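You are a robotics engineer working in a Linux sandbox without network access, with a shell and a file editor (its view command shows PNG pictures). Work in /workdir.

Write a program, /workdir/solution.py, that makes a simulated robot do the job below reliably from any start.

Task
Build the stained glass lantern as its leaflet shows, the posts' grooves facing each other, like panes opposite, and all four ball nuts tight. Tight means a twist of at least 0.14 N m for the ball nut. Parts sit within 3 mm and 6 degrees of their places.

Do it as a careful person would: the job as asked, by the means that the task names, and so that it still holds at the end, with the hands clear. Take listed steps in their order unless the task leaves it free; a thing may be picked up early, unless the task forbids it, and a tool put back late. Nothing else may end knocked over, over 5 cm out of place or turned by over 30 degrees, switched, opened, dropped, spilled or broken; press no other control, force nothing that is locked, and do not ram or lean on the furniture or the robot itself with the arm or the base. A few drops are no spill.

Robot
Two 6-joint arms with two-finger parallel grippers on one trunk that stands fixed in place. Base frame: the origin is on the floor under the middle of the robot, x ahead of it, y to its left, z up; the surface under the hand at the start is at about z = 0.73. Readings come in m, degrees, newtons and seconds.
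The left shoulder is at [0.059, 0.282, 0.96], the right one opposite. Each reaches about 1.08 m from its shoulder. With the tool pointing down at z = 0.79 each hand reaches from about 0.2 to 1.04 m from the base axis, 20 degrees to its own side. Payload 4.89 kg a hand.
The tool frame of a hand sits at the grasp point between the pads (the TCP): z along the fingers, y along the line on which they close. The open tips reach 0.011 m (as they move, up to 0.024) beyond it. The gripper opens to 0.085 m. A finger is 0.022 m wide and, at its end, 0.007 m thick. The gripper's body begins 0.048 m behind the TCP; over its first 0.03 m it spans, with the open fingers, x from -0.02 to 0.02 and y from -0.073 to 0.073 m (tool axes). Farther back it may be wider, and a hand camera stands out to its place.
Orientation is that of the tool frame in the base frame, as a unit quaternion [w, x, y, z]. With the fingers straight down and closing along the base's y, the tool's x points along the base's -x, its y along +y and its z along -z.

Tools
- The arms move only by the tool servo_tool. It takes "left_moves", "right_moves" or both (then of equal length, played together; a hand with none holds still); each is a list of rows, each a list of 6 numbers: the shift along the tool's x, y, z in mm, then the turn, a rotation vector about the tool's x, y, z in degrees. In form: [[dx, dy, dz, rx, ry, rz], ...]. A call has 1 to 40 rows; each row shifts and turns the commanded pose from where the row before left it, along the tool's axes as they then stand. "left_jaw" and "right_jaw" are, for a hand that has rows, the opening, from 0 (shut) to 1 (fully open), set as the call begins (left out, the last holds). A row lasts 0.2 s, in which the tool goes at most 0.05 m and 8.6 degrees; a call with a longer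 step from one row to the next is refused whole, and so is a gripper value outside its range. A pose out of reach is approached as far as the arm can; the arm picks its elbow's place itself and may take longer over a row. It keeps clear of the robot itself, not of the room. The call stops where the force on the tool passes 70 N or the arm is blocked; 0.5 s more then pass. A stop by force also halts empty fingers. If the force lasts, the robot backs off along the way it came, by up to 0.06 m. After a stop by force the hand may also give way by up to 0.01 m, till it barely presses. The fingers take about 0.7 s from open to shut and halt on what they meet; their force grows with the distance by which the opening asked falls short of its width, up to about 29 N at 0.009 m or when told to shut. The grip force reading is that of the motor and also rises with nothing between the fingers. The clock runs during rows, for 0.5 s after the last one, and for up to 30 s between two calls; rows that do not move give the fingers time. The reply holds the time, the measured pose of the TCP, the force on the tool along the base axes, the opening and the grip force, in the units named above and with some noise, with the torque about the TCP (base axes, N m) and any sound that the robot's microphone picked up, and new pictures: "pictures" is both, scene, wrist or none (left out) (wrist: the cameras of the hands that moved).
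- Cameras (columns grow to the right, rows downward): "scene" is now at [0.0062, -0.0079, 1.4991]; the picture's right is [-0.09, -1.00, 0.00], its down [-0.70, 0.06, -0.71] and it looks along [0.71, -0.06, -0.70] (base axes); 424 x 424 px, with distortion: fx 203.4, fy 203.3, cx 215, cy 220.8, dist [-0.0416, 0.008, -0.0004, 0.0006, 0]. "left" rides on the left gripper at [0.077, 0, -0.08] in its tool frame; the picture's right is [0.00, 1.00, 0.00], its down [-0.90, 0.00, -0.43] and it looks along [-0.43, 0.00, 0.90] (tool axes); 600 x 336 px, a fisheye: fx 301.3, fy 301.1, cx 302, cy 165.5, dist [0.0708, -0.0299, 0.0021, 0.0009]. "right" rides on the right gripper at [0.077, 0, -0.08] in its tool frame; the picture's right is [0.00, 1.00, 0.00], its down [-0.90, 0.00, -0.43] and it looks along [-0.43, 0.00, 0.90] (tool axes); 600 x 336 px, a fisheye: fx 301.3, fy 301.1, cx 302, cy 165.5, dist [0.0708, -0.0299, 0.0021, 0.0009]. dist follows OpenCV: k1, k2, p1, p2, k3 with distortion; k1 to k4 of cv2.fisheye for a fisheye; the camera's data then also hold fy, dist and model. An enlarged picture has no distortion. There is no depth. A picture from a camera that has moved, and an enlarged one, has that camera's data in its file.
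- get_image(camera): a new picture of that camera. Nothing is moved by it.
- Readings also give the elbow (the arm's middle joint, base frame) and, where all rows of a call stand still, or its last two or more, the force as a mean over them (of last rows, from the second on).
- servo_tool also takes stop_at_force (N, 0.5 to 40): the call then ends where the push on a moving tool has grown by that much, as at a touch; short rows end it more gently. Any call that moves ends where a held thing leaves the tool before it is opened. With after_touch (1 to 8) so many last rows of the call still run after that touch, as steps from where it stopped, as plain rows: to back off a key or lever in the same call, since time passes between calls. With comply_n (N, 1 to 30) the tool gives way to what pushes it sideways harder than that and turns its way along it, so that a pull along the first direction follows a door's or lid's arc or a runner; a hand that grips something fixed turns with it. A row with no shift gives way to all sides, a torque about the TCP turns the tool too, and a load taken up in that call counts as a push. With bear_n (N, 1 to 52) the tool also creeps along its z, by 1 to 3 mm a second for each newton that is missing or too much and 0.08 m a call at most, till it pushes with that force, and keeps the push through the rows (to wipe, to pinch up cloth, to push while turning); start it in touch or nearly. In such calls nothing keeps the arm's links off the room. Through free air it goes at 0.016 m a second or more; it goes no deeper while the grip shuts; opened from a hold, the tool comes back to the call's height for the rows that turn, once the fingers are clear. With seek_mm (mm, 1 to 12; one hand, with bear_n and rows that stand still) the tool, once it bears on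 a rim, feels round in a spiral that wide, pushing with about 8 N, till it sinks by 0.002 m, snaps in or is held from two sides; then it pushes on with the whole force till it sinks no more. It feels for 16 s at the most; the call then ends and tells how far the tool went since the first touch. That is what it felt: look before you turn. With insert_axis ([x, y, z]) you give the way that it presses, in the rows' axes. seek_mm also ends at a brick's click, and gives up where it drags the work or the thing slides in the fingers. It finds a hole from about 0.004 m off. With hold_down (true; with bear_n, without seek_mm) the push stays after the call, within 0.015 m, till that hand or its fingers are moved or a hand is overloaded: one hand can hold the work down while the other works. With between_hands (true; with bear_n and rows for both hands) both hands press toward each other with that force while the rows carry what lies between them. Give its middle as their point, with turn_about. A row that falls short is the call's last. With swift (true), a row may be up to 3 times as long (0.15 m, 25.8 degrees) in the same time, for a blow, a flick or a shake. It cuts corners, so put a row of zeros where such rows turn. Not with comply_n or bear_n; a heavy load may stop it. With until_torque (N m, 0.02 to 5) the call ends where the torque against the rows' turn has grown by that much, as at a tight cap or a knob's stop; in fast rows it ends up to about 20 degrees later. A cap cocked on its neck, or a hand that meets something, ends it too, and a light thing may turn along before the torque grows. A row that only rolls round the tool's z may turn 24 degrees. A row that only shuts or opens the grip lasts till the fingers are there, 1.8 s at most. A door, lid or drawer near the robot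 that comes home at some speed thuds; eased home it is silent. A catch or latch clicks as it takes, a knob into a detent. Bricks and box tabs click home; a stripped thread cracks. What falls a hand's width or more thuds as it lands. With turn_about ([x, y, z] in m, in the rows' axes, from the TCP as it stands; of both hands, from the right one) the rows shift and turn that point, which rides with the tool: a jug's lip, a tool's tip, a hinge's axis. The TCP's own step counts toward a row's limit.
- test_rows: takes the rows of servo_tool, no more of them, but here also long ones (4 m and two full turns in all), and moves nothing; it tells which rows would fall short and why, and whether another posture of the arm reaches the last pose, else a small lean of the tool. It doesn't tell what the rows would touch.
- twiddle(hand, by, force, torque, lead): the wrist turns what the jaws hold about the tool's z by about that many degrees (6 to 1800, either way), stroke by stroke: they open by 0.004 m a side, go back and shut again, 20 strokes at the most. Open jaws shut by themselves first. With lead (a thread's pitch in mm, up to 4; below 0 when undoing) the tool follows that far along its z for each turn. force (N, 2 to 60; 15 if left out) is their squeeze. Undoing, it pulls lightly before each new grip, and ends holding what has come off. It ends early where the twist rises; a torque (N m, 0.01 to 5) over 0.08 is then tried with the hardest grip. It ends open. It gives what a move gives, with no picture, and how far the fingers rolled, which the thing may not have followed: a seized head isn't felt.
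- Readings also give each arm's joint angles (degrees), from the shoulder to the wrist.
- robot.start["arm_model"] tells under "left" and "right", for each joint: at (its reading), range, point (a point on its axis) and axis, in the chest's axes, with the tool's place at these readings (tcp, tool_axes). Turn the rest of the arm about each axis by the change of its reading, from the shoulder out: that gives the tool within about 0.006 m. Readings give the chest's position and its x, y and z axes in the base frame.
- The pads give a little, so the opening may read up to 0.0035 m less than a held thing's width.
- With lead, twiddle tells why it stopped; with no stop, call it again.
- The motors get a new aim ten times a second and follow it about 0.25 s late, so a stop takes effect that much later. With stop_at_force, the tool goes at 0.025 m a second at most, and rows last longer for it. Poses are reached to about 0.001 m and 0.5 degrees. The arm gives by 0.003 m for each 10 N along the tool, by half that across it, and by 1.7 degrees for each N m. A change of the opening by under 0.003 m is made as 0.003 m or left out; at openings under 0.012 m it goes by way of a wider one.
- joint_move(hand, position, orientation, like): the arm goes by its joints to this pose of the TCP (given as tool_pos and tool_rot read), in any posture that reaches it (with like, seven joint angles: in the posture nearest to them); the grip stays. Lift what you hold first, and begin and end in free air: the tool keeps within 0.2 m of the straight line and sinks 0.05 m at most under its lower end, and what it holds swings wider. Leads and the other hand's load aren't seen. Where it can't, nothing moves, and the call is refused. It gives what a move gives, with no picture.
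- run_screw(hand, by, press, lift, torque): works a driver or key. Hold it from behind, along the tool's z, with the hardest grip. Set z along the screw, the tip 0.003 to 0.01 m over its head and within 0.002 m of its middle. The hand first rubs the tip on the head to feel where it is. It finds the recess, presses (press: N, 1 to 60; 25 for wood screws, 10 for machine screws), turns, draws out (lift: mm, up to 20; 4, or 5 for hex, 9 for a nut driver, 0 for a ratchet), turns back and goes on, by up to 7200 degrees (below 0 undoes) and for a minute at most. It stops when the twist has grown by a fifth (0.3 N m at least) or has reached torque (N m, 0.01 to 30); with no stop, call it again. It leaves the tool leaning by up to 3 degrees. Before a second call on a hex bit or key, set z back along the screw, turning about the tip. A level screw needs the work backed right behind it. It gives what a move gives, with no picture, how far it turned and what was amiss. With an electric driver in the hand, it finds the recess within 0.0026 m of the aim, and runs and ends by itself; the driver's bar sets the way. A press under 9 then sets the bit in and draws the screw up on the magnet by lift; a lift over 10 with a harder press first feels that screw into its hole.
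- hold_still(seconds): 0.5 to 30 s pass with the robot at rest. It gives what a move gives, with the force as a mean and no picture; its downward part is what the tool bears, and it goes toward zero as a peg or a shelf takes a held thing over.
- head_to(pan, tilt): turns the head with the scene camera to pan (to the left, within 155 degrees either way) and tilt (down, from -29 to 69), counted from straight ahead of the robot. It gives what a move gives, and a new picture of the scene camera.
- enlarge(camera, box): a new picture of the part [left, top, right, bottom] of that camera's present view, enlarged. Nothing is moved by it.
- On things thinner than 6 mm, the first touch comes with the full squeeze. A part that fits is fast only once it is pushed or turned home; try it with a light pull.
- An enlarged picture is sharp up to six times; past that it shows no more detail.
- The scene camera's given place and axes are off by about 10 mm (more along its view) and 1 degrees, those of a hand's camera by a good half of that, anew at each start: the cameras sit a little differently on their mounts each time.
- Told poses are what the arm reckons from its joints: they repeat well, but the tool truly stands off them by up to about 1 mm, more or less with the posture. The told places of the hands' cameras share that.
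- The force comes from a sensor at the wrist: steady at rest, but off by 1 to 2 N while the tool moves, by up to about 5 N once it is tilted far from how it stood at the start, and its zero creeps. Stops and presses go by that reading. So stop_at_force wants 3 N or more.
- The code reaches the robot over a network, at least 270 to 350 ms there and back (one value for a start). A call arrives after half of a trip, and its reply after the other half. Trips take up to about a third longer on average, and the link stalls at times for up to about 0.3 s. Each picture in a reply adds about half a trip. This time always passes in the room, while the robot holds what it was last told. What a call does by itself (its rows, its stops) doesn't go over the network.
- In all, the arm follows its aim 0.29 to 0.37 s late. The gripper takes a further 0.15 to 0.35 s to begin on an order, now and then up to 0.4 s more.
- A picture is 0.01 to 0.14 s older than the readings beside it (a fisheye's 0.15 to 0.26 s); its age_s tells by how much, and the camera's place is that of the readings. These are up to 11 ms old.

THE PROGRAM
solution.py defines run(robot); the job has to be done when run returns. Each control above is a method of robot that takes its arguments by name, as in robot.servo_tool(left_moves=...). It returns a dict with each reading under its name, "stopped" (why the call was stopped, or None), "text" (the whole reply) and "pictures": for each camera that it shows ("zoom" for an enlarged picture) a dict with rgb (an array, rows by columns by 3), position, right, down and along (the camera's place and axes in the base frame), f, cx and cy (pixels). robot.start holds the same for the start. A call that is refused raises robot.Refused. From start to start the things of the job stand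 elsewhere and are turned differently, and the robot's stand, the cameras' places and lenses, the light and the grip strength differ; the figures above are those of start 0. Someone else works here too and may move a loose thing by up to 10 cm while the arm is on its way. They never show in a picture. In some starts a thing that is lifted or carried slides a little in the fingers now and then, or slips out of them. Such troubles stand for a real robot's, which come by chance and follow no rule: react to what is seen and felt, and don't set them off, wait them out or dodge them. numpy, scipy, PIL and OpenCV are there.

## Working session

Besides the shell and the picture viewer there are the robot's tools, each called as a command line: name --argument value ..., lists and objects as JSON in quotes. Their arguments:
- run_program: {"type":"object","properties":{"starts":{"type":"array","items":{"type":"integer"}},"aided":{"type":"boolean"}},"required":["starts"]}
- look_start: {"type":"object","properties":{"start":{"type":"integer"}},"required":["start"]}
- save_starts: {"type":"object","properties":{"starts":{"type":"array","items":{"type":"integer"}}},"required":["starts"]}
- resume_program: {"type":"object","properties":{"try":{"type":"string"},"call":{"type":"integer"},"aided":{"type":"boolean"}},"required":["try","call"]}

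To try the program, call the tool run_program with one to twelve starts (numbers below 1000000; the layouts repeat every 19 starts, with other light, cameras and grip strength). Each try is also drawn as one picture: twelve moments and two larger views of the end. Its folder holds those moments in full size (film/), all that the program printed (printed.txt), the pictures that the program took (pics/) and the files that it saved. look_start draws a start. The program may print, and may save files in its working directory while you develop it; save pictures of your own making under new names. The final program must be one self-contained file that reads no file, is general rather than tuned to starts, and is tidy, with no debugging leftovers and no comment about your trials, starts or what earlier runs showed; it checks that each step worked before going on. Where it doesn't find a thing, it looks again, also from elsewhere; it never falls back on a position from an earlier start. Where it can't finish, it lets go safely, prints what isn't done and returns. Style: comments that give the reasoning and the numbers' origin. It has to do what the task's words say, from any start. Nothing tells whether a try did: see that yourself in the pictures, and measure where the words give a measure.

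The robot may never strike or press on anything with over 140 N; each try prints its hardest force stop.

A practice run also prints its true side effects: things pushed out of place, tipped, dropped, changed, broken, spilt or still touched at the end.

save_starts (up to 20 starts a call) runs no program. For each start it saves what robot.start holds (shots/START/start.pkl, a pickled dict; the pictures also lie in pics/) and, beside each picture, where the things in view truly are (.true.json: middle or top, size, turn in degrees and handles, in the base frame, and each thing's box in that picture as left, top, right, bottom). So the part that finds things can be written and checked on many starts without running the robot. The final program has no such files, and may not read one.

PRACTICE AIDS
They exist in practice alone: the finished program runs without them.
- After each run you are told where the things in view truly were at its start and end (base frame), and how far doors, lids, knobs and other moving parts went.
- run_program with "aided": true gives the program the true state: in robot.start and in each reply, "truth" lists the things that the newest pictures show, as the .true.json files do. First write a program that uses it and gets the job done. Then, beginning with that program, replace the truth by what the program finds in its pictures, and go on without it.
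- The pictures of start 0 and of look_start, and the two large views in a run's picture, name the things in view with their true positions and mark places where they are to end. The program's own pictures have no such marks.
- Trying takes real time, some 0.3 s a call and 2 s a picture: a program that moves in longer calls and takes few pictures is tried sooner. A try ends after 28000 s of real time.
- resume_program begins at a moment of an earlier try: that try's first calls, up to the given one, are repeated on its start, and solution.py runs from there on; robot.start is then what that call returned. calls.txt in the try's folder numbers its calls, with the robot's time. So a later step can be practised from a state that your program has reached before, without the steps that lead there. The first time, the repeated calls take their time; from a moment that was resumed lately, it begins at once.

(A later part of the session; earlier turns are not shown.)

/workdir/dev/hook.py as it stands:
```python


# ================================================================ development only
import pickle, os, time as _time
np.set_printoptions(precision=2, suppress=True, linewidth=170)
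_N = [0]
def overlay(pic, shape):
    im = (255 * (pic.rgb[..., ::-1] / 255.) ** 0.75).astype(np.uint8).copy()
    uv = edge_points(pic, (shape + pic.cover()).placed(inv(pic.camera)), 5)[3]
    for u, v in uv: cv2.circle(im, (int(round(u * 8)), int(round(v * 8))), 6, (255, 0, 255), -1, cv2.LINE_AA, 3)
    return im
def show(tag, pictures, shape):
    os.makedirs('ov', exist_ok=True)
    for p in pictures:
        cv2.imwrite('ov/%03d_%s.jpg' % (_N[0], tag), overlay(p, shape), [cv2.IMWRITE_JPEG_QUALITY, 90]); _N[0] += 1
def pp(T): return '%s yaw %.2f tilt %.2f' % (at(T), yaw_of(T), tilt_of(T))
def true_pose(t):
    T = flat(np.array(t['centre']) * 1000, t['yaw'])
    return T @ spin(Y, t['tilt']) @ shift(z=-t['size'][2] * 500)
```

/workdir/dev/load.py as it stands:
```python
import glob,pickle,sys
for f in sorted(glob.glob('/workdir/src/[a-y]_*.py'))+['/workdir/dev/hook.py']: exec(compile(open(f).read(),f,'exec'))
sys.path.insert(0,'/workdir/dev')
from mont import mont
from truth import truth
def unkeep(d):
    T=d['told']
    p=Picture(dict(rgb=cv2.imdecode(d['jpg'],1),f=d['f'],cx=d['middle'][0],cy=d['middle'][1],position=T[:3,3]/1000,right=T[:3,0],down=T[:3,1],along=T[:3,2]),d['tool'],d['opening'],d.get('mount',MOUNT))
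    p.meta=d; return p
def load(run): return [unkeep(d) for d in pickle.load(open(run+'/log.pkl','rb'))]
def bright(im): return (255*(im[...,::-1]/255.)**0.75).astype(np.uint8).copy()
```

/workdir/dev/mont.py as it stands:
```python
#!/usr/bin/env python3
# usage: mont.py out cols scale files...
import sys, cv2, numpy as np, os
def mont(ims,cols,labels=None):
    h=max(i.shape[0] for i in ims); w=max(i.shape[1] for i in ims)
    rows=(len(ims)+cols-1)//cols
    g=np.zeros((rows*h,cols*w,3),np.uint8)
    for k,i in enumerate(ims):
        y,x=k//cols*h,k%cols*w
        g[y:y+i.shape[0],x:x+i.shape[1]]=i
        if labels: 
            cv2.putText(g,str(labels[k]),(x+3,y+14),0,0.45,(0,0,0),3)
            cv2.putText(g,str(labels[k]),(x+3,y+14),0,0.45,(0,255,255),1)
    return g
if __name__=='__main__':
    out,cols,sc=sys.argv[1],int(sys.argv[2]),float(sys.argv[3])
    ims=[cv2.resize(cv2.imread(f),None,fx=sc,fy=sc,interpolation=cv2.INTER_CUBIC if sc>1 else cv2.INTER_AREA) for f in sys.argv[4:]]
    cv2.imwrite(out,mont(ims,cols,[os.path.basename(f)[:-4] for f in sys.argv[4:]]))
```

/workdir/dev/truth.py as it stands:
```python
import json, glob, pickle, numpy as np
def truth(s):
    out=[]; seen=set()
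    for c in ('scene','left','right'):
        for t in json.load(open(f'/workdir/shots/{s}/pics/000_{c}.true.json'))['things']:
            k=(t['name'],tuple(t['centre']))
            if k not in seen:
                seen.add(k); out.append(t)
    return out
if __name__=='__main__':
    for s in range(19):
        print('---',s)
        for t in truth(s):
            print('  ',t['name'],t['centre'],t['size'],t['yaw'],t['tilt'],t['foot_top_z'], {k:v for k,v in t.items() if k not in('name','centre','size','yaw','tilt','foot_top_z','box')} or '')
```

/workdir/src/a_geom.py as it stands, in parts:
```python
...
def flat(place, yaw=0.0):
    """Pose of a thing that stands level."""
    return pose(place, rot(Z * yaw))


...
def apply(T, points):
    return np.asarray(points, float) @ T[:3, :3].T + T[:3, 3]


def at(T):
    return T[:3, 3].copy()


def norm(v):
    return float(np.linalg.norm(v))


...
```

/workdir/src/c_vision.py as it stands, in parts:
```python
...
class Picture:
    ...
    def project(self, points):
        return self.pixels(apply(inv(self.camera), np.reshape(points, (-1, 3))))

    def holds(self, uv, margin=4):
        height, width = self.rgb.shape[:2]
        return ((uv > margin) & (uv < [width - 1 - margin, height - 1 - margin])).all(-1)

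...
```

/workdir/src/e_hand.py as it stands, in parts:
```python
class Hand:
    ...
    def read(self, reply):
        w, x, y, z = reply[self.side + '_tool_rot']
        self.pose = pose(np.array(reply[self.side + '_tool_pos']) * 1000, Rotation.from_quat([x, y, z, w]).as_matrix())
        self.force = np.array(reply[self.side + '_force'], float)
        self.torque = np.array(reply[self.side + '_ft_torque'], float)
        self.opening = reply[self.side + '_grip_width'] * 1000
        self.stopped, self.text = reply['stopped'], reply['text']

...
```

run_program --starts '[1,2,4,6,7,9,12,15,17,18]'

```text
start 1: the program ran to its end; ended at 32 s after 21 calls; force stops 0; side effects: none; picture: runs/009_start1/film.png
truly, at the start (base frame, m): lantern base middle [0.707, -0.034, 0.805], turned 153.0 degrees; candle dish middle [0.548, -0.415, 0.736], turned 57.0 degrees; tea light middle [0.443, -0.09, 0.738], turned -102.0 degrees; grooved corner post middle [0.6, 0.265, 0.795], turned -170.0 degrees; grooved corner post middle [0.608, 0.221, 0.795], turned 100.0 degrees; grooved corner post middle [0.615, 0.178, 0.795], turned -80.0 degrees; grooved corner post middle [0.623, 0.135, 0.795], turned 100.0 degrees; tulip pane middle [0.728, 0.289, 0.794], turned -170.0 degrees; diamond pane middle [0.751, 0.159, 0.794], turned -170.0 degrees; tulip pane middle [0.735, 0.246, 0.794], turned -170.0 degrees; diamond pane middle [0.743, 0.202, 0.794], turned -170.0 degrees; top frame middle [0.733, -0.207, 0.756], turned 90.0 degrees; lantern roof middle [0.525, -0.226, 0.765], turned 53.0 degrees; ball nut middle [0.56, -0.004, 0.74], turned -64.0 degrees; ball nut middle [0.482, -0.308, 0.74], turned -127.0 degrees; ball nut middle [0.67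, -0.368, 0.74], turned -106.0 degrees
truly, at the end (base frame, m): lantern base middle [0.707, -0.034, 0.805], turned 153.0 degrees; candle dish middle [0.548, -0.415, 0.736], turned 57.0 degrees; tea light middle [0.443, -0.09, 0.738], turned -102.0 degrees; grooved corner post middle [0.6, 0.265, 0.795], turned -170.0 degrees; grooved corner post middle [0.608, 0.221, 0.795], turned 100.0 degrees; grooved corner post middle [0.615, 0.178, 0.795], turned -80.0 degrees; grooved corner post middle [0.623, 0.135, 0.795], turned 100.0 degrees; tulip pane middle [0.728, 0.289, 0.794], turned -170.0 degrees; diamond pane middle [0.751, 0.159, 0.794], turned -170.0 degrees; tulip pane middle [0.735, 0.246, 0.794], turned -170.0 degrees; diamond pane middle [0.743, 0.202, 0.794], turned -170.0 degrees; top frame middle [0.733, -0.207, 0.756], turned 90.0 degrees; lantern roof middle [0.525, -0.226, 0.765], turned 53.0 degrees; ball nut middle [0.56, -0.004, 0.74], turned -64.0 degrees; ball nut middle [0.482, -0.308, 0.74], turned -127.0 degrees; ball nut middle [0.67, -0.368, 0.74], turned -106.0 degrees

start 2: the program ran to its end; ended at 34 s after 21 calls; force stops 0; side effects: none; picture: runs/009_start2/film.png
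truly, at the start (base frame, m): lantern base middle [0.534, -0.121, 0.805], turned -84.0 degrees; candle dish middle [0.58, -0.535, 0.736], turned 161.0 degrees; tea light middle [0.391, -0.3, 0.738], turned -142.0 degrees; grooved corner post middle [0.486, 0.159, 0.795], turned -167.0 degrees; grooved corner post middle [0.495, 0.116, 0.795], turned 103.0 degrees; grooved corner post middle [0.505, 0.073, 0.795], turned -77.0 degrees; grooved corner post middle [0.514, 0.03, 0.795], turned 103.0 degrees; tulip pane middle [0.612, 0.188, 0.794], turned -167.0 degrees; diamond pane middle [0.641, 0.06, 0.794], turned -167.0 degrees; tulip pane middle [0.622, 0.145, 0.794], turned -167.0 degrees; diamond pane middle [0.631, 0.103, 0.794], turned -167.0 degrees; top frame middle [0.633, -0.307, 0.756], turned 90.0 degrees; lantern roof middle [0.424, -0.401, 0.764], turned -37.0 degrees; ball nut middle [0.664, -0.216, 0.74], turned -31.0 degrees; ball nut middle [0.73, -0.211, 0.74], turned -14.0 degrees; ball nut middle [0.408, -0.224, 0.74], turned 34.0 degrees
truly, at the end (base frame, m): lantern base middle [0.534, -0.121, 0.805], turned -84.0 degrees; candle dish middle [0.58, -0.535, 0.736], turned 161.0 degrees; tea light middle [0.391, -0.3, 0.738], turned -142.0 degrees; grooved corner post middle [0.486, 0.159, 0.795], turned -167.0 degrees; grooved corner post middle [0.495, 0.116, 0.795], turned 103.0 degrees; grooved corner post middle [0.505, 0.073, 0.795], turned -77.0 degrees; grooved corner post middle [0.514, 0.03, 0.795], turned 103.0 degrees; tulip pane middle [0.612, 0.188, 0.794], turned -167.0 degrees; diamond pane middle [0.641, 0.06, 0.794], turned -167.0 degrees; tulip pane middle [0.622, 0.145, 0.794], turned -167.0 degrees; diamond pane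 middle [0.631, 0.103, 0.794], turned -167.0 degrees; top frame middle [0.633, -0.307, 0.756], turned 90.0 degrees; lantern roof middle [0.424, -0.401, 0.764], turned -37.0 degrees; ball nut middle [0.664, -0.216, 0.74], turned -31.0 degrees; ball nut middle [0.73, -0.211, 0.74], turned -14.0 degrees; ball nut middle [0.408, -0.224, 0.74], turned 34.0 degrees

start 4: the program ran to its end; ended at 32 s after 21 calls; force stops 0; side effects: none; picture: runs/009_start4/film.png
truly, at the start (base frame, m): lantern base middle [0.605, -0.073, 0.805], turned -4.0 degrees; candle dish middle [0.614, -0.26, 0.746], turned -60.0 degrees; tea light middle [0.821, -0.448, 0.738], turned -68.0 degrees; grooved corner post middle [0.539, 0.221, 0.795], turned 174.0 degrees; grooved corner post middle [0.535, 0.177, 0.795], turned 84.0 degrees; grooved corner post middle [0.53, 0.134, 0.795], turned -96.0 degrees; grooved corner post middle [0.526, 0.09, 0.795], turned 84.0 degrees; tulip pane middle [0.669, 0.21, 0.794], turned 174.0 degrees; diamond pane middle [0.656, 0.079, 0.794], turned 174.0 degrees; tulip pane middle [0.664, 0.166, 0.794], turned 174.0 degrees; diamond pane middle [0.66, 0.122, 0.794], turned 174.0 degrees; top frame middle [0.74, -0.239, 0.756], turned 92.0 degrees; lantern roof middle [0.383, -0.169, 0.756], turned -115.0 degrees; ball nut middle [0.576, -0.401, 0.739], turned -46.0 degrees; ball nut middle [0.758, -0.36, 0.75], turned -69.0 degrees; ball nut middle [0.567, -0.189, 0.75], turned -163.0 degrees
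truly, at the end (base frame, m): lantern base middle [0.605, -0.073, 0.805], turned -4.0 degrees; candle dish middle [0.614, -0.26, 0.746], turned -60.0 degrees; tea light middle [0.821, -0.448, 0.738], turned -68.0 degrees; grooved corner post middle [0.539, 0.221, 0.795], turned 174.0 degrees; grooved corner post middle [0.535, 0.177, 0.795], turned 84.0 degrees; grooved corner post middle [0.53, 0.134, 0.795], turned -96.0 degrees; grooved corner post middle [0.526, 0.09, 0.795], turned 84.0 degrees; tulip pane middle [0.669, 0.21, 0.794], turned 174.0 degrees; diamond pane middle [0.656, 0.079, 0.794], turned 174.0 degrees; tulip pane middle [0.664, 0.166, 0.794], turned 174.0 degrees; diamond pane middle [0.66, 0.122, 0.794], turned 174.0 degrees; top frame middle [0.74, -0.239, 0.756], turned 92.0 degrees; lantern roof middle [0.383, -0.169, 0.756], turned -115.0 degrees; ball nut middle [0.576, -0.401, 0.739], turned -46.0 degrees; ball nut middle [0.758, -0.36, 0.75], turned -69.0 degrees; ball nut middle [0.567, -0.189, 0.75], turned -163.0 degrees

start 6: the program ran to its end; ended at 33 s after 21 calls; force stops 0; side effects: none; picture: runs/009_start6/film.png
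truly, at the start (base frame, m): lantern base middle [0.627, -0.076, 0.805], turned 82.0 degrees; candle dish middle [0.554, -0.278, 0.746], turned 42.0 degrees; tea light middle [0.505, -0.03, 0.738], turned 34.0 degrees; grooved corner post middle [0.604, 0.248, 0.795], turned 162.0 degrees; grooved corner post middle [0.59, 0.206, 0.795], turned 72.0 degrees; grooved corner post middle [0.576, 0.164, 0.795], turned -108.0 degrees; grooved corner post middle [0.562, 0.122, 0.795], turned 72.0 degrees; tulip pane middle [0.728, 0.208, 0.794], turned 162.0 degrees; diamond pane middle [0.686, 0.083, 0.794], turned 162.0 degrees; tulip pane middle [0.714, 0.166, 0.794], turned 162.0 degrees; diamond pane middle [0.7, 0.125, 0.794], turned 162.0 degrees; top frame middle [0.723, -0.288, 0.756], turned 100.0 degrees; lantern roof middle [0.68, -0.456, 0.764], turned -118.0 degrees; ball nut middle [0.802, -0.413, 0.75], turned -122.0 degrees; ball nut middle [0.739, -0.157, 0.74], turned 104.0 degrees; ball nut middle [0.466, -0.364, 0.74], turned -143.0 degrees
truly, at the end (base frame, m): lantern base middle [0.627, -0.076, 0.805], turned 82.0 degrees; candle dish middle [0.554, -0.278, 0.746], turned 42.0 degrees; tea light middle [0.505, -0.03, 0.738], turned 34.0 degrees; grooved corner post middle [0.604, 0.248, 0.795], turned 162.0 degrees; grooved corner post middle [0.59, 0.206, 0.795], turned 72.0 degrees; grooved corner post middle [0.576, 0.164, 0.795], turned -108.0 degrees; grooved corner post middle [0.562, 0.122, 0.795], turned 72.0 degrees; tulip pane middle [0.728, 0.208, 0.794], turned 162.0 degrees; diamond pane middle [0.686, 0.083, 0.794], turned 162.0 degrees; tulip pane middle [0.714, 0.166, 0.794], turned 162.0 degrees; diamond pane middle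 [0.7, 0.125, 0.794], turned 162.0 degrees; top frame middle [0.723, -0.288, 0.756], turned 100.0 degrees; lantern roof middle [0.68, -0.456, 0.764], turned -118.0 degrees; ball nut middle [0.802, -0.413, 0.75], turned -122.0 degrees; ball nut middle [0.739, -0.157, 0.74], turned 104.0 degrees; ball nut middle [0.466, -0.364, 0.74], turned -143.0 degrees

start 7: the program ran to its end; ended at 34 s after 21 calls; force stops 0; side effects: none; picture: runs/009_start7/film.png
truly, at the start (base frame, m): lantern base middle [0.691, -0.058, 0.805], turned -175.0 degrees; candle dish middle [0.462, -0.368, 0.745], turned 179.0 degrees; tea light middle [0.726, -0.389, 0.748], turned 28.0 degrees; grooved corner post middle [0.538, 0.233, 0.795], turned 175.0 degrees; grooved corner post middle [0.534, 0.189, 0.795], turned 85.0 degrees; grooved corner post middle [0.53, 0.146, 0.795], turned -95.0 degrees; grooved corner post middle [0.526, 0.102, 0.795], turned 85.0 degrees; tulip pane middle [0.667, 0.223, 0.794], turned 175.0 degrees; diamond pane middle [0.655, 0.091, 0.794], turned 175.0 degrees; tulip pane middle [0.663, 0.179, 0.794], turned 175.0 degrees; diamond pane middle [0.659, 0.135, 0.794], turned 175.0 degrees; top frame middle [0.658, -0.259, 0.756], turned 93.0 degrees; lantern roof middle [0.523, -0.209, 0.766], turned -180.0 degrees; ball nut middle [0.683, -0.455, 0.74], turned 39.0 degrees; ball nut middle [0.614, -0.455, 0.74], turned -87.0 degrees; ball nut middle [0.47, -0.139, 0.74], turned -156.0 degrees
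truly, at the end (base frame, m): lantern base middle [0.691, -0.058, 0.805], turned -175.0 degrees; candle dish middle [0.462, -0.368, 0.745], turned 179.0 degrees; tea light middle [0.726, -0.389, 0.748], turned 28.0 degrees; grooved corner post middle [0.538, 0.233, 0.795], turned 175.0 degrees; grooved corner post middle [0.534, 0.189, 0.795], turned 85.0 degrees; grooved corner post middle [0.53, 0.146, 0.795], turned -95.0 degrees; grooved corner post middle [0.526, 0.102, 0.795], turned 85.0 degrees; tulip pane middle [0.667, 0.223, 0.794], turned 175.0 degrees; diamond pane middle [0.655, 0.091, 0.794], turned 175.0 degrees; tulip pane middle [0.663, 0.179, 0.794], turned 175.0 degrees; diamond pane middle [0.659, 0.135, 0.794], turned 175.0 degrees; top frame middle [0.658, -0.259, 0.756], turned 93.0 degrees; lantern roof middle [0.523, -0.209, 0.766], turned -180.0 degrees; ball nut middle [0.683, -0.455, 0.74], turned 39.0 degrees; ball nut middle [0.614, -0.455, 0.74], turned -87.0 degrees; ball nut middle [0.47, -0.139, 0.74], turned -156.0 degrees

start 9: the program ran to its end; ended at 34 s after 21 calls; force stops 0; side effects: none; picture: runs/009_start9/film.png
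truly, at the start (base frame, m): lantern base middle [0.569, -0.041, 0.805], turned -11.0 degrees; candle dish middle [0.573, -0.445, 0.736], turned -147.0 degrees; tea light middle [0.605, -0.366, 0.744], turned -18.0 degrees; grooved corner post middle [0.527, 0.265, 0.795], turned 163.0 degrees; grooved corner post middle [0.514, 0.223, 0.795], turned 73.0 degrees; grooved corner post middle [0.502, 0.18, 0.795], turned -107.0 degrees; grooved corner post middle [0.489, 0.138, 0.795], turned 73.0 degrees; tulip pane middle [0.652, 0.229, 0.794], turned 163.0 degrees; diamond pane middle [0.614, 0.103, 0.794], turned 163.0 degrees; tulip pane middle [0.639, 0.187, 0.794], turned 163.0 degrees; diamond pane middle [0.627, 0.145, 0.794], turned 163.0 degrees; top frame middle [0.633, -0.207, 0.756], turned 90.0 degrees; lantern roof middle [0.422, -0.344, 0.764], turned 168.0 degrees; ball nut middle [0.423, -0.023, 0.74], turned 156.0 degrees; ball nut middle [0.721, -0.126, 0.74], turned -106.0 degrees; ball nut middle [0.72, -0.322, 0.74], turned 22.0 degrees
truly, at the end (base frame, m): lantern base middle [0.569, -0.041, 0.805], turned -11.0 degrees; candle dish middle [0.573, -0.445, 0.736], turned -147.0 degrees; tea light middle [0.605, -0.366, 0.744], turned -18.0 degrees; grooved corner post middle [0.527, 0.265, 0.795], turned 163.0 degrees; grooved corner post middle [0.514, 0.223, 0.795], turned 73.0 degrees; grooved corner post middle [0.502, 0.18, 0.795], turned -107.0 degrees; grooved corner post middle [0.489, 0.138, 0.795], turned 73.0 degrees; tulip pane middle [0.652, 0.229, 0.794], turned 163.0 degrees; diamond pane middle [0.614, 0.103, 0.794], turned 163.0 degrees; tulip pane middle [0.639, 0.187, 0.794], turned 163.0 degrees; diamond pane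 middle [0.627, 0.145, 0.794], turned 163.0 degrees; top frame middle [0.633, -0.207, 0.756], turned 90.0 degrees; lantern roof middle [0.422, -0.344, 0.764], turned 168.0 degrees; ball nut middle [0.423, -0.023, 0.74], turned 156.0 degrees; ball nut middle [0.721, -0.126, 0.74], turned -106.0 degrees; ball nut middle [0.72, -0.322, 0.74], turned 22.0 degrees

start 12: the program ran to its end; ended at 32 s after 21 calls; force stops 0; side effects: none; picture: runs/009_start12/film.png
truly, at the start (base frame, m): lantern base middle [0.558, -0.157, 0.805], turned -93.0 degrees; candle dish middle [0.527, -0.346, 0.746], turned -13.0 degrees; tea light middle [0.453, -0.526, 0.738], turned -64.0 degrees; grooved corner post middle [0.452, 0.191, 0.795], turned 174.0 degrees; grooved corner post middle [0.447, 0.147, 0.795], turned 84.0 degrees; grooved corner post middle [0.443, 0.103, 0.795], turned -96.0 degrees; grooved corner post middle [0.438, 0.059, 0.795], turned 84.0 degrees; tulip pane middle [0.581, 0.179, 0.794], turned 174.0 degrees; diamond pane middle [0.568, 0.048, 0.794], turned 174.0 degrees; tulip pane middle [0.577, 0.135, 0.794], turned 174.0 degrees; diamond pane middle [0.572, 0.091, 0.794], turned 174.0 degrees; top frame middle [0.633, -0.307, 0.756], turned 90.0 degrees; lantern roof middle [0.366, -0.087, 0.756], turned 35.0 degrees; ball nut middle [0.693, -0.478, 0.74], turned -72.0 degrees; ball nut middle [0.403, -0.405, 0.74], turned 179.0 degrees; ball nut middle [0.397, -0.203, 0.74], turned 78.0 degrees
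truly, at the end (base frame, m): lantern base middle [0.558, -0.157, 0.805], turned -93.0 degrees; candle dish middle [0.527, -0.346, 0.746], turned -13.0 degrees; tea light middle [0.453, -0.526, 0.738], turned -64.0 degrees; grooved corner post middle [0.452, 0.191, 0.795], turned 174.0 degrees; grooved corner post middle [0.447, 0.147, 0.795], turned 84.0 degrees; grooved corner post middle [0.443, 0.103, 0.795], turned -96.0 degrees; grooved corner post middle [0.438, 0.059, 0.795], turned 84.0 degrees; tulip pane middle [0.581, 0.179, 0.794], turned 174.0 degrees; diamond pane middle [0.568, 0.048, 0.794], turned 174.0 degrees; tulip pane middle [0.577, 0.135, 0.794], turned 174.0 degrees; diamond pane middle [0.572, 0.091, 0.794], turned 174.0 degrees; top frame middle [0.633, -0.307, 0.756], turned 90.0 degrees; lantern roof middle [0.366, -0.087, 0.756], turned 35.0 degrees; ball nut middle [0.693, -0.478, 0.74], turned -72.0 degrees; ball nut middle [0.403, -0.405, 0.74], turned 179.0 degrees; ball nut middle [0.397, -0.203, 0.74], turned 78.0 degrees

start 15: the program ran to its end; ended at 32 s after 21 calls; force stops 0; side effects: none; picture: runs/009_start15/film.png
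truly, at the start (base frame, m): lantern base middle [0.754, -0.019, 0.805], turned -97.0 degrees; candle dish middle [0.881, -0.075, 0.736], turned -94.0 degrees; tea light middle [0.597, -0.348, 0.744], turned -50.0 degrees; grooved corner post middle [0.668, 0.237, 0.795], turned -155.0 degrees; grooved corner post middle [0.686, 0.197, 0.795], turned 115.0 degrees; grooved corner post middle [0.705, 0.157, 0.795], turned -65.0 degrees; grooved corner post middle [0.723, 0.117, 0.795], turned 115.0 degrees; tulip pane middle [0.785, 0.293, 0.794], turned -155.0 degrees; diamond pane middle [0.84, 0.173, 0.794], turned -155.0 degrees; tulip pane middle [0.804, 0.253, 0.794], turned -155.0 degrees; diamond pane middle [0.822, 0.213, 0.794], turned -155.0 degrees; top frame middle [0.814, -0.25, 0.756], turned 88.0 degrees; lantern roof middle [0.6, -0.001, 0.756], turned -96.0 degrees; ball nut middle [0.638, -0.157, 0.742], turned 96.0 degrees; ball nut middle [0.653, -0.294, 0.75], turned -27.0 degrees; ball nut middle [0.735, -0.152, 0.74], turned 57.0 degrees
truly, at the end (base frame, m): lantern base middle [0.754, -0.019, 0.805], turned -97.0 degrees; candle dish middle [0.881, -0.075, 0.736], turned -94.0 degrees; tea light middle [0.597, -0.348, 0.744], turned -50.0 degrees; grooved corner post middle [0.668, 0.237, 0.795], turned -155.0 degrees; grooved corner post middle [0.686, 0.197, 0.795], turned 115.0 degrees; grooved corner post middle [0.705, 0.157, 0.795], turned -65.0 degrees; grooved corner post middle [0.723, 0.117, 0.795], turned 115.0 degrees; tulip pane middle [0.785, 0.293, 0.794], turned -155.0 degrees; diamond pane middle [0.84, 0.173, 0.794], turned -155.0 degrees; tulip pane middle [0.804, 0.253, 0.794], turned -155.0 degrees; diamond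 pane middle [0.822, 0.213, 0.794], turned -155.0 degrees; top frame middle [0.814, -0.25, 0.756], turned 88.0 degrees; lantern roof middle [0.6, -0.001, 0.756], turned -96.0 degrees; ball nut middle [0.638, -0.157, 0.742], turned 96.0 degrees; ball nut middle [0.653, -0.294, 0.75], turned -27.0 degrees; ball nut middle [0.735, -0.152, 0.74], turned 57.0 degrees

start 17: the program ran to its end; ended at 31 s after 21 calls; force stops 0; side effects: none; picture: runs/009_start17/film.png
truly, at the start (base frame, m): lantern base middle [0.548, -0.023, 0.805], turned 8.0 degrees; candle dish middle [0.378, 0.035, 0.736], turned -101.0 degrees; tea light middle [0.424, -0.172, 0.744], turned -59.0 degrees; grooved corner post middle [0.439, 0.243, 0.795], turned -158.0 degrees; grooved corner post middle [0.455, 0.202, 0.795], turned 112.0 degrees; grooved corner post middle [0.472, 0.161, 0.795], turned -68.0 degrees; grooved corner post middle [0.489, 0.121, 0.795], turned 112.0 degrees; tulip pane middle [0.558, 0.294, 0.794], turned -158.0 degrees; diamond pane middle [0.608, 0.172, 0.794], turned -158.0 degrees; tulip pane middle [0.575, 0.253, 0.794], turned -158.0 degrees; diamond pane middle [0.592, 0.212, 0.794], turned -158.0 degrees; top frame middle [0.633, -0.207, 0.756], turned 90.0 degrees; lantern roof middle [0.686, -0.076, 0.756], turned 58.0 degrees; ball nut middle [0.448, -0.397, 0.74], turned -175.0 degrees; ball nut middle [0.653, -0.379, 0.74], turned -55.0 degrees; ball nut middle [0.403, -0.241, 0.74], turned -145.0 degrees
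truly, at the end (base frame, m): lantern base middle [0.548, -0.023, 0.805], turned 8.0 degrees; candle dish middle [0.378, 0.035, 0.736], turned -101.0 degrees; tea light middle [0.424, -0.172, 0.744], turned -59.0 degrees; grooved corner post middle [0.439, 0.243, 0.795], turned -158.0 degrees; grooved corner post middle [0.455, 0.202, 0.795], turned 112.0 degrees; grooved corner post middle [0.472, 0.161, 0.795], turned -68.0 degrees; grooved corner post middle [0.489, 0.121, 0.795], turned 112.0 degrees; tulip pane middle [0.558, 0.294, 0.794], turned -158.0 degrees; diamond pane middle [0.608, 0.172, 0.794], turned -158.0 degrees; tulip pane middle [0.575, 0.253, 0.794], turned -158.0 degrees; diamond pane middle [0.592, 0.212, 0.794], turned -158.0 degrees; top frame middle [0.633, -0.207, 0.756], turned 90.0 degrees; lantern roof middle [0.686, -0.076, 0.756], turned 58.0 degrees; ball nut middle [0.448, -0.397, 0.74], turned -175.0 degrees; ball nut middle [0.653, -0.379, 0.74], turned -55.0 degrees; ball nut middle [0.403, -0.241, 0.74], turned -145.0 degrees

start 18: the program ran to its end; ended at 32 s after 21 calls; force stops 0; side effects: none; picture: runs/009_start18/film.png
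truly, at the start (base frame, m): lantern base middle [0.596, -0.04, 0.805], turned -80.0 degrees; candle dish middle [0.28, -0.189, 0.736], turned -123.0 degrees; tea light middle [0.541, -0.235, 0.748], turned -61.0 degrees; grooved corner post middle [0.481, 0.279, 0.795], turned 175.0 degrees; grooved corner post middle [0.477, 0.235, 0.795], turned 85.0 degrees; grooved corner post middle [0.473, 0.191, 0.795], turned -95.0 degrees; grooved corner post middle [0.469, 0.147, 0.795], turned 85.0 degrees; tulip pane middle [0.611, 0.268, 0.794], turned 175.0 degrees; diamond pane middle [0.599, 0.137, 0.794], turned 175.0 degrees; tulip pane middle [0.607, 0.225, 0.794], turned 175.0 degrees; diamond pane middle [0.603, 0.181, 0.794], turned 175.0 degrees; top frame middle [0.659, -0.251, 0.756], turned 90.0 degrees; lantern roof middle [0.344, -0.023, 0.756], turned 156.0 degrees; ball nut middle [0.38, -0.157, 0.74], turned -128.0 degrees; ball nut middle [0.455, -0.038, 0.74], turned -86.0 degrees; ball nut middle [0.467, -0.253, 0.75], turned -173.0 degrees
truly, at the end (base frame, m): lantern base middle [0.596, -0.04, 0.805], turned -80.0 degrees; candle dish middle [0.28, -0.189, 0.736], turned -123.0 degrees; tea light middle [0.541, -0.235, 0.748], turned -61.0 degrees; grooved corner post middle [0.481, 0.279, 0.795], turned 175.0 degrees; grooved corner post middle [0.477, 0.235, 0.795], turned 85.0 degrees; grooved corner post middle [0.473, 0.191, 0.795], turned -95.0 degrees; grooved corner post middle [0.469, 0.147, 0.795], turned 85.0 degrees; tulip pane middle [0.611, 0.268, 0.794], turned 175.0 degrees; diamond pane middle [0.599, 0.137, 0.794], turned 175.0 degrees; tulip pane middle [0.607, 0.225, 0.794], turned 175.0 degrees; diamond pane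 middle [0.603, 0.181, 0.794], turned 175.0 degrees; top frame middle [0.659, -0.251, 0.756], turned 90.0 degrees; lantern roof middle [0.344, -0.023, 0.756], turned 156.0 degrees; ball nut middle [0.38, -0.157, 0.74], turned -128.0 degrees; ball nut middle [0.455, -0.038, 0.74], turned -86.0 degrees; ball nut middle [0.467, -0.253, 0.75], turned -173.0 degrees
```

```bash
cd /workdir; cat > dev/v2.py <<'EOF'
exec(open('/workdir/dev/load.py').read())
import re
runs=sorted(glob.glob('runs/00[89]_start*'),key=lambda r:int(r.split('start')[1]))
def chroma(rgb):
    l=np.log(cv2.GaussianBlur(rgb.astype(np.float32),(0,0),1.2)+4); return np.stack([l[...,0]-l[...,1],l[...,1]-l[...,2],l[...,1]],-1)
ims=[]
for r in runs:
    s=int(r.split('start')[1]); P=load(r); o=[]
    for side in('right','left'):
        C=[chroma(p.rgb)[::6,::6].reshape(-1,3) for p in P if p.meta['side']==side]
        A=np.vstack(C); A=A[A[:,1]>np.percentile(A[:,1],45)]
        o.append('%s %s lum %s'%(side[0],np.median(A,0)[:2],np.exp([np.percentile(c[:,2],70) for c in C]).astype(int)))
    print(s,*o)
    xs=np.arange(1150,200,-3); ys=np.arange(450,-750,-3)
    G=np.stack(np.meshgrid(xs,ys,indexing='ij'),-1); W=np.c_[G.reshape(-1,2),np.full(G.size//2,730)]
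    out=np.zeros((len(xs),len(ys),3),np.uint8); best=np.full(out.shape[:2],1e9)
    for p in P:
        uv=p.project(W); ok=p.holds(uv).reshape(best.shape); uv=uv.reshape(*best.shape,2).astype(np.float32)
        im=cv2.remap(cv2.GaussianBlur(p.rgb,(0,0),2),uv[...,0],uv[...,1],cv2.INTER_LINEAR); d=np.linalg.norm(G-at(p.camera)[:2],axis=2)
        m=ok&(d<best); out[m]=im[m]; best[m]=d[m]
    ims.append(out[...,::-1].copy())
cv2.imwrite('/workdir/view/a.png',mont(ims,4,[r.split('start')[1] for r in runs]))
EOF
python3 dev/v2.py
```

```text
1 r [0.19 0.49] lum [ 97 109  96 112 100 125] l [0.26 0.49] lum [132  97  95 125 107 133]
2 r [0.2  0.43] lum [100 170  99  97 107 129] l [0.22 0.38] lum [158 113  96 109 125 140]
3 r [0.18 0.36] lum [101 108 120 123 123 138] l [0.17 0.34] lum [130 138 147 179 122 186]
4 r [0.27 0.51] lum [103 195 114 108 109 126] l [0.23 0.45] lum [150 123 103 122 118 142]
6 r [0.19 0.41] lum [ 89 161  92 105 102 118] l [0.23 0.38] lum [138 103 104 122 107 140]
7 r [0.23 0.42] lum [ 94 177  89 102 103 108] l [0.22 0.39] lum [142 105 101 106 115 144]
9 r [0.29 0.52] lum [104 181 103 105 118 131] l [0.26 0.45] lum [163 116 103 115 122 148]
12 r [0.21 0.4 ] lum [115 175  92 111 102 132] l [0.22 0.35] lum [148 113 105 115 119 141]
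13 r [0.23 0.45] lum [ 98 183  95 105 113 124] l [0.25 0.41] lum [182 146 126 141 131 169]
15 r [0.21 0.41] lum [ 93  98 111 110 109 117] l [0.23 0.42] lum [ 99 101 113 146 112 135]
17 r [0.17 0.39] lum [ 96 143 100  93 103 111] l [0.23 0.39] lum [159 172 110 112 122 166]
18 r [0.17 0.37] lum [ 93 173  95 103 113 120] l [0.22 0.36] lum [178 119 114 115 116 154]
```

View /workdir/view/a.png

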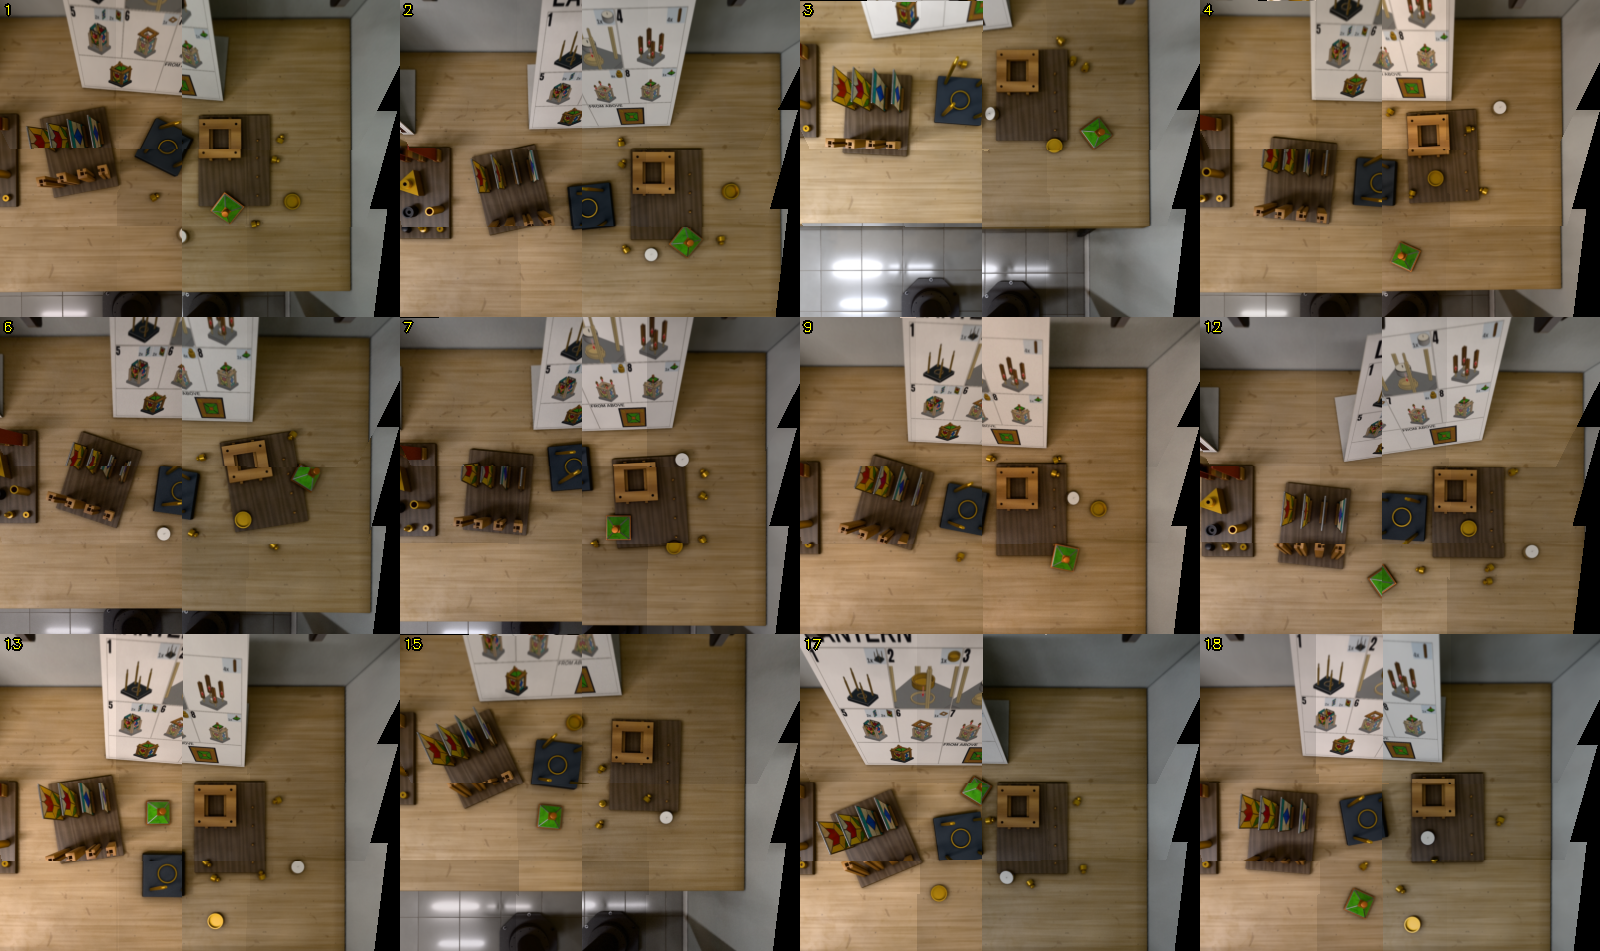

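```bash
cd /workdir; cat > dev/v3.py <<'EOF'
exec(open('/workdir/dev/load.py').read())
runs=sorted(glob.glob('runs/00[89]_start*'),key=lambda r:int(r.split('start')[1]))
def chroma(rgb):
    l=np.log(cv2.GaussianBlur(rgb.astype(np.float32),(0,0),1.2)+4); return np.stack([l[...,0]-l[...,1],l[...,1]-l[...,2],l[...,1]],-1)
S={}
def add(k,v): S.setdefault(k,[]).append(v)
for r in runs:
    s=int(r.split('start')[1]); P=load(r); T=truth(s)
    for side in('right','left'):
        Q=[p for p in P if p.meta['side']==side]; C=[chroma(p.rgb) for p in Q]
        A=np.vstack([c[::6,::6].reshape(-1,3) for c in C]); A=A[A[:,1]>np.percentile(A[:,1],45)]; ref=np.median(A,0)
        for p,c in zip(Q,C):
            a=c[::4,::4].reshape(-1,3); m=(abs(a[:,:2]-ref[:2])<[.1,.12]).all(1)
            if m.mean()<.05: continue
            a=a[m]; a=a[a[:,2]>np.percentile(a[:,2],80)-.3]; t=np.median(a,0); add('tabletile',np.r_[t[:2]-ref[:2],0]); c=c-t
            def samp(pts):
                uv=p.project(pts)
                if not p.holds(uv).all(): return None
                return c[uv[:,1].astype(int),uv[:,0].astype(int)]
            g=np.stack(np.meshgrid(np.linspace(-1,1,21),np.linspace(-1,1,21)),-1).reshape(-1,2); g=np.c_[g,0*g[:,0]]
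            for t in T:
                c0=np.array(t['centre'])*1000; n=t['name'].split()[-1]; top=t['foot_top_z'][1]*1000; F=flat(c0*[1,1,0],t['yaw'])
                def st(k,v,sel=None,frac=.3):
                    if v is None: return
                    if sel is not None: q=v@sel; v=v[q>np.quantile(q,1-frac)]
                    add(k,np.median(v,0))
                if n=='base': st('base',samp(apply(F,g*50+[0,0,750])))
                if n=='dish': st('dish',samp(c0+g*35),np.array([0,1,0]),.3); st('dish_lo',samp(c0+g*10))
                if n=='nut': st('nut',samp(c0+g*25),np.array([0,1,0]),.13)
                if n=='light': st('light',samp(c0+g*30+[0,0,6]),np.array([0,-1,0]),.25)
                if n=='roof': st('roof',samp(c0+g*45),np.array([-1,0,0]),.3)
                if n=='frame':
                    st('frame',samp(apply(F,np.vstack([g*[8,40,0]+[45,0,760],g*[8,40,0]+[-45,0,760]]))))
                    st('tray',samp(apply(F,g*[35,50,0]+[-130,-40,740])))
                if n=='post': st('post',samp(c0+g*22+[0,0,55]),np.array([1,0,1]),.15)
            st('wall',samp(g*[60,10,0]+[650,-730,730]))
for k,v in S.items():
    v=np.array(v); print('%-10s'%k,len(v),*[np.percentile(v[:,i],[0,5,50,95,100]) for i in range(3)])
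EOF
python3 dev/v3.py
```

```text
tabletile  144 [-0.03 -0.03 -0.02 -0.    0.01] [-0.11 -0.1  -0.05  0.    0.05] [0. 0. 0. 0. 0.]
tray       12 [0.04 0.04 0.05 0.06 0.07] [0.02 0.03 0.05 0.12 0.14] [-0.64 -0.64 -0.59 -0.5  -0.48]
dish       14 [0.05 0.05 0.09 0.15 0.15] [0.49 0.6  2.08 2.28 2.32] [-0.33 -0.33 -0.1   0.56  0.56]
dish_lo    19 [0.04 0.04 0.08 0.11 0.12] [0.35 0.48 2.17 2.29 2.37] [-0.33 -0.28 -0.03  0.6   0.6 ]
nut        61 [0.09 0.1  0.13 0.19 0.2 ] [1.55 1.66 1.87 2.12 2.19] [-0.59 -0.52 -0.37 -0.23 -0.21]
base       22 [-0.42 -0.41 -0.33 -0.27 -0.25] [-0.55 -0.54 -0.51 -0.45 -0.45] [-1.16 -1.14 -0.99 -0.88 -0.85]
frame      12 [0.16 0.16 0.17 0.2  0.21] [0.38 0.38 0.44 0.63 0.66] [-0.38 -0.37 -0.24 -0.13 -0.11]
roof       19 [-1.05 -1.03 -0.99 -0.91 -0.89] [1.51 1.52 1.76 2.02 2.06] [-0.15 -0.12  0.01  0.14  0.17]
light      15 [-0.19 -0.19 -0.16 -0.15 -0.15] [-0.41 -0.41 -0.32 -0.29 -0.29] [0.47 0.51 0.58 0.66 0.7 ]
post       36 [-0.03 -0.03  0.08  0.16  0.18] [-0.11 -0.1   0.03  0.4   0.44] [-0.43 -0.37 -0.01  0.21  0.24]
```

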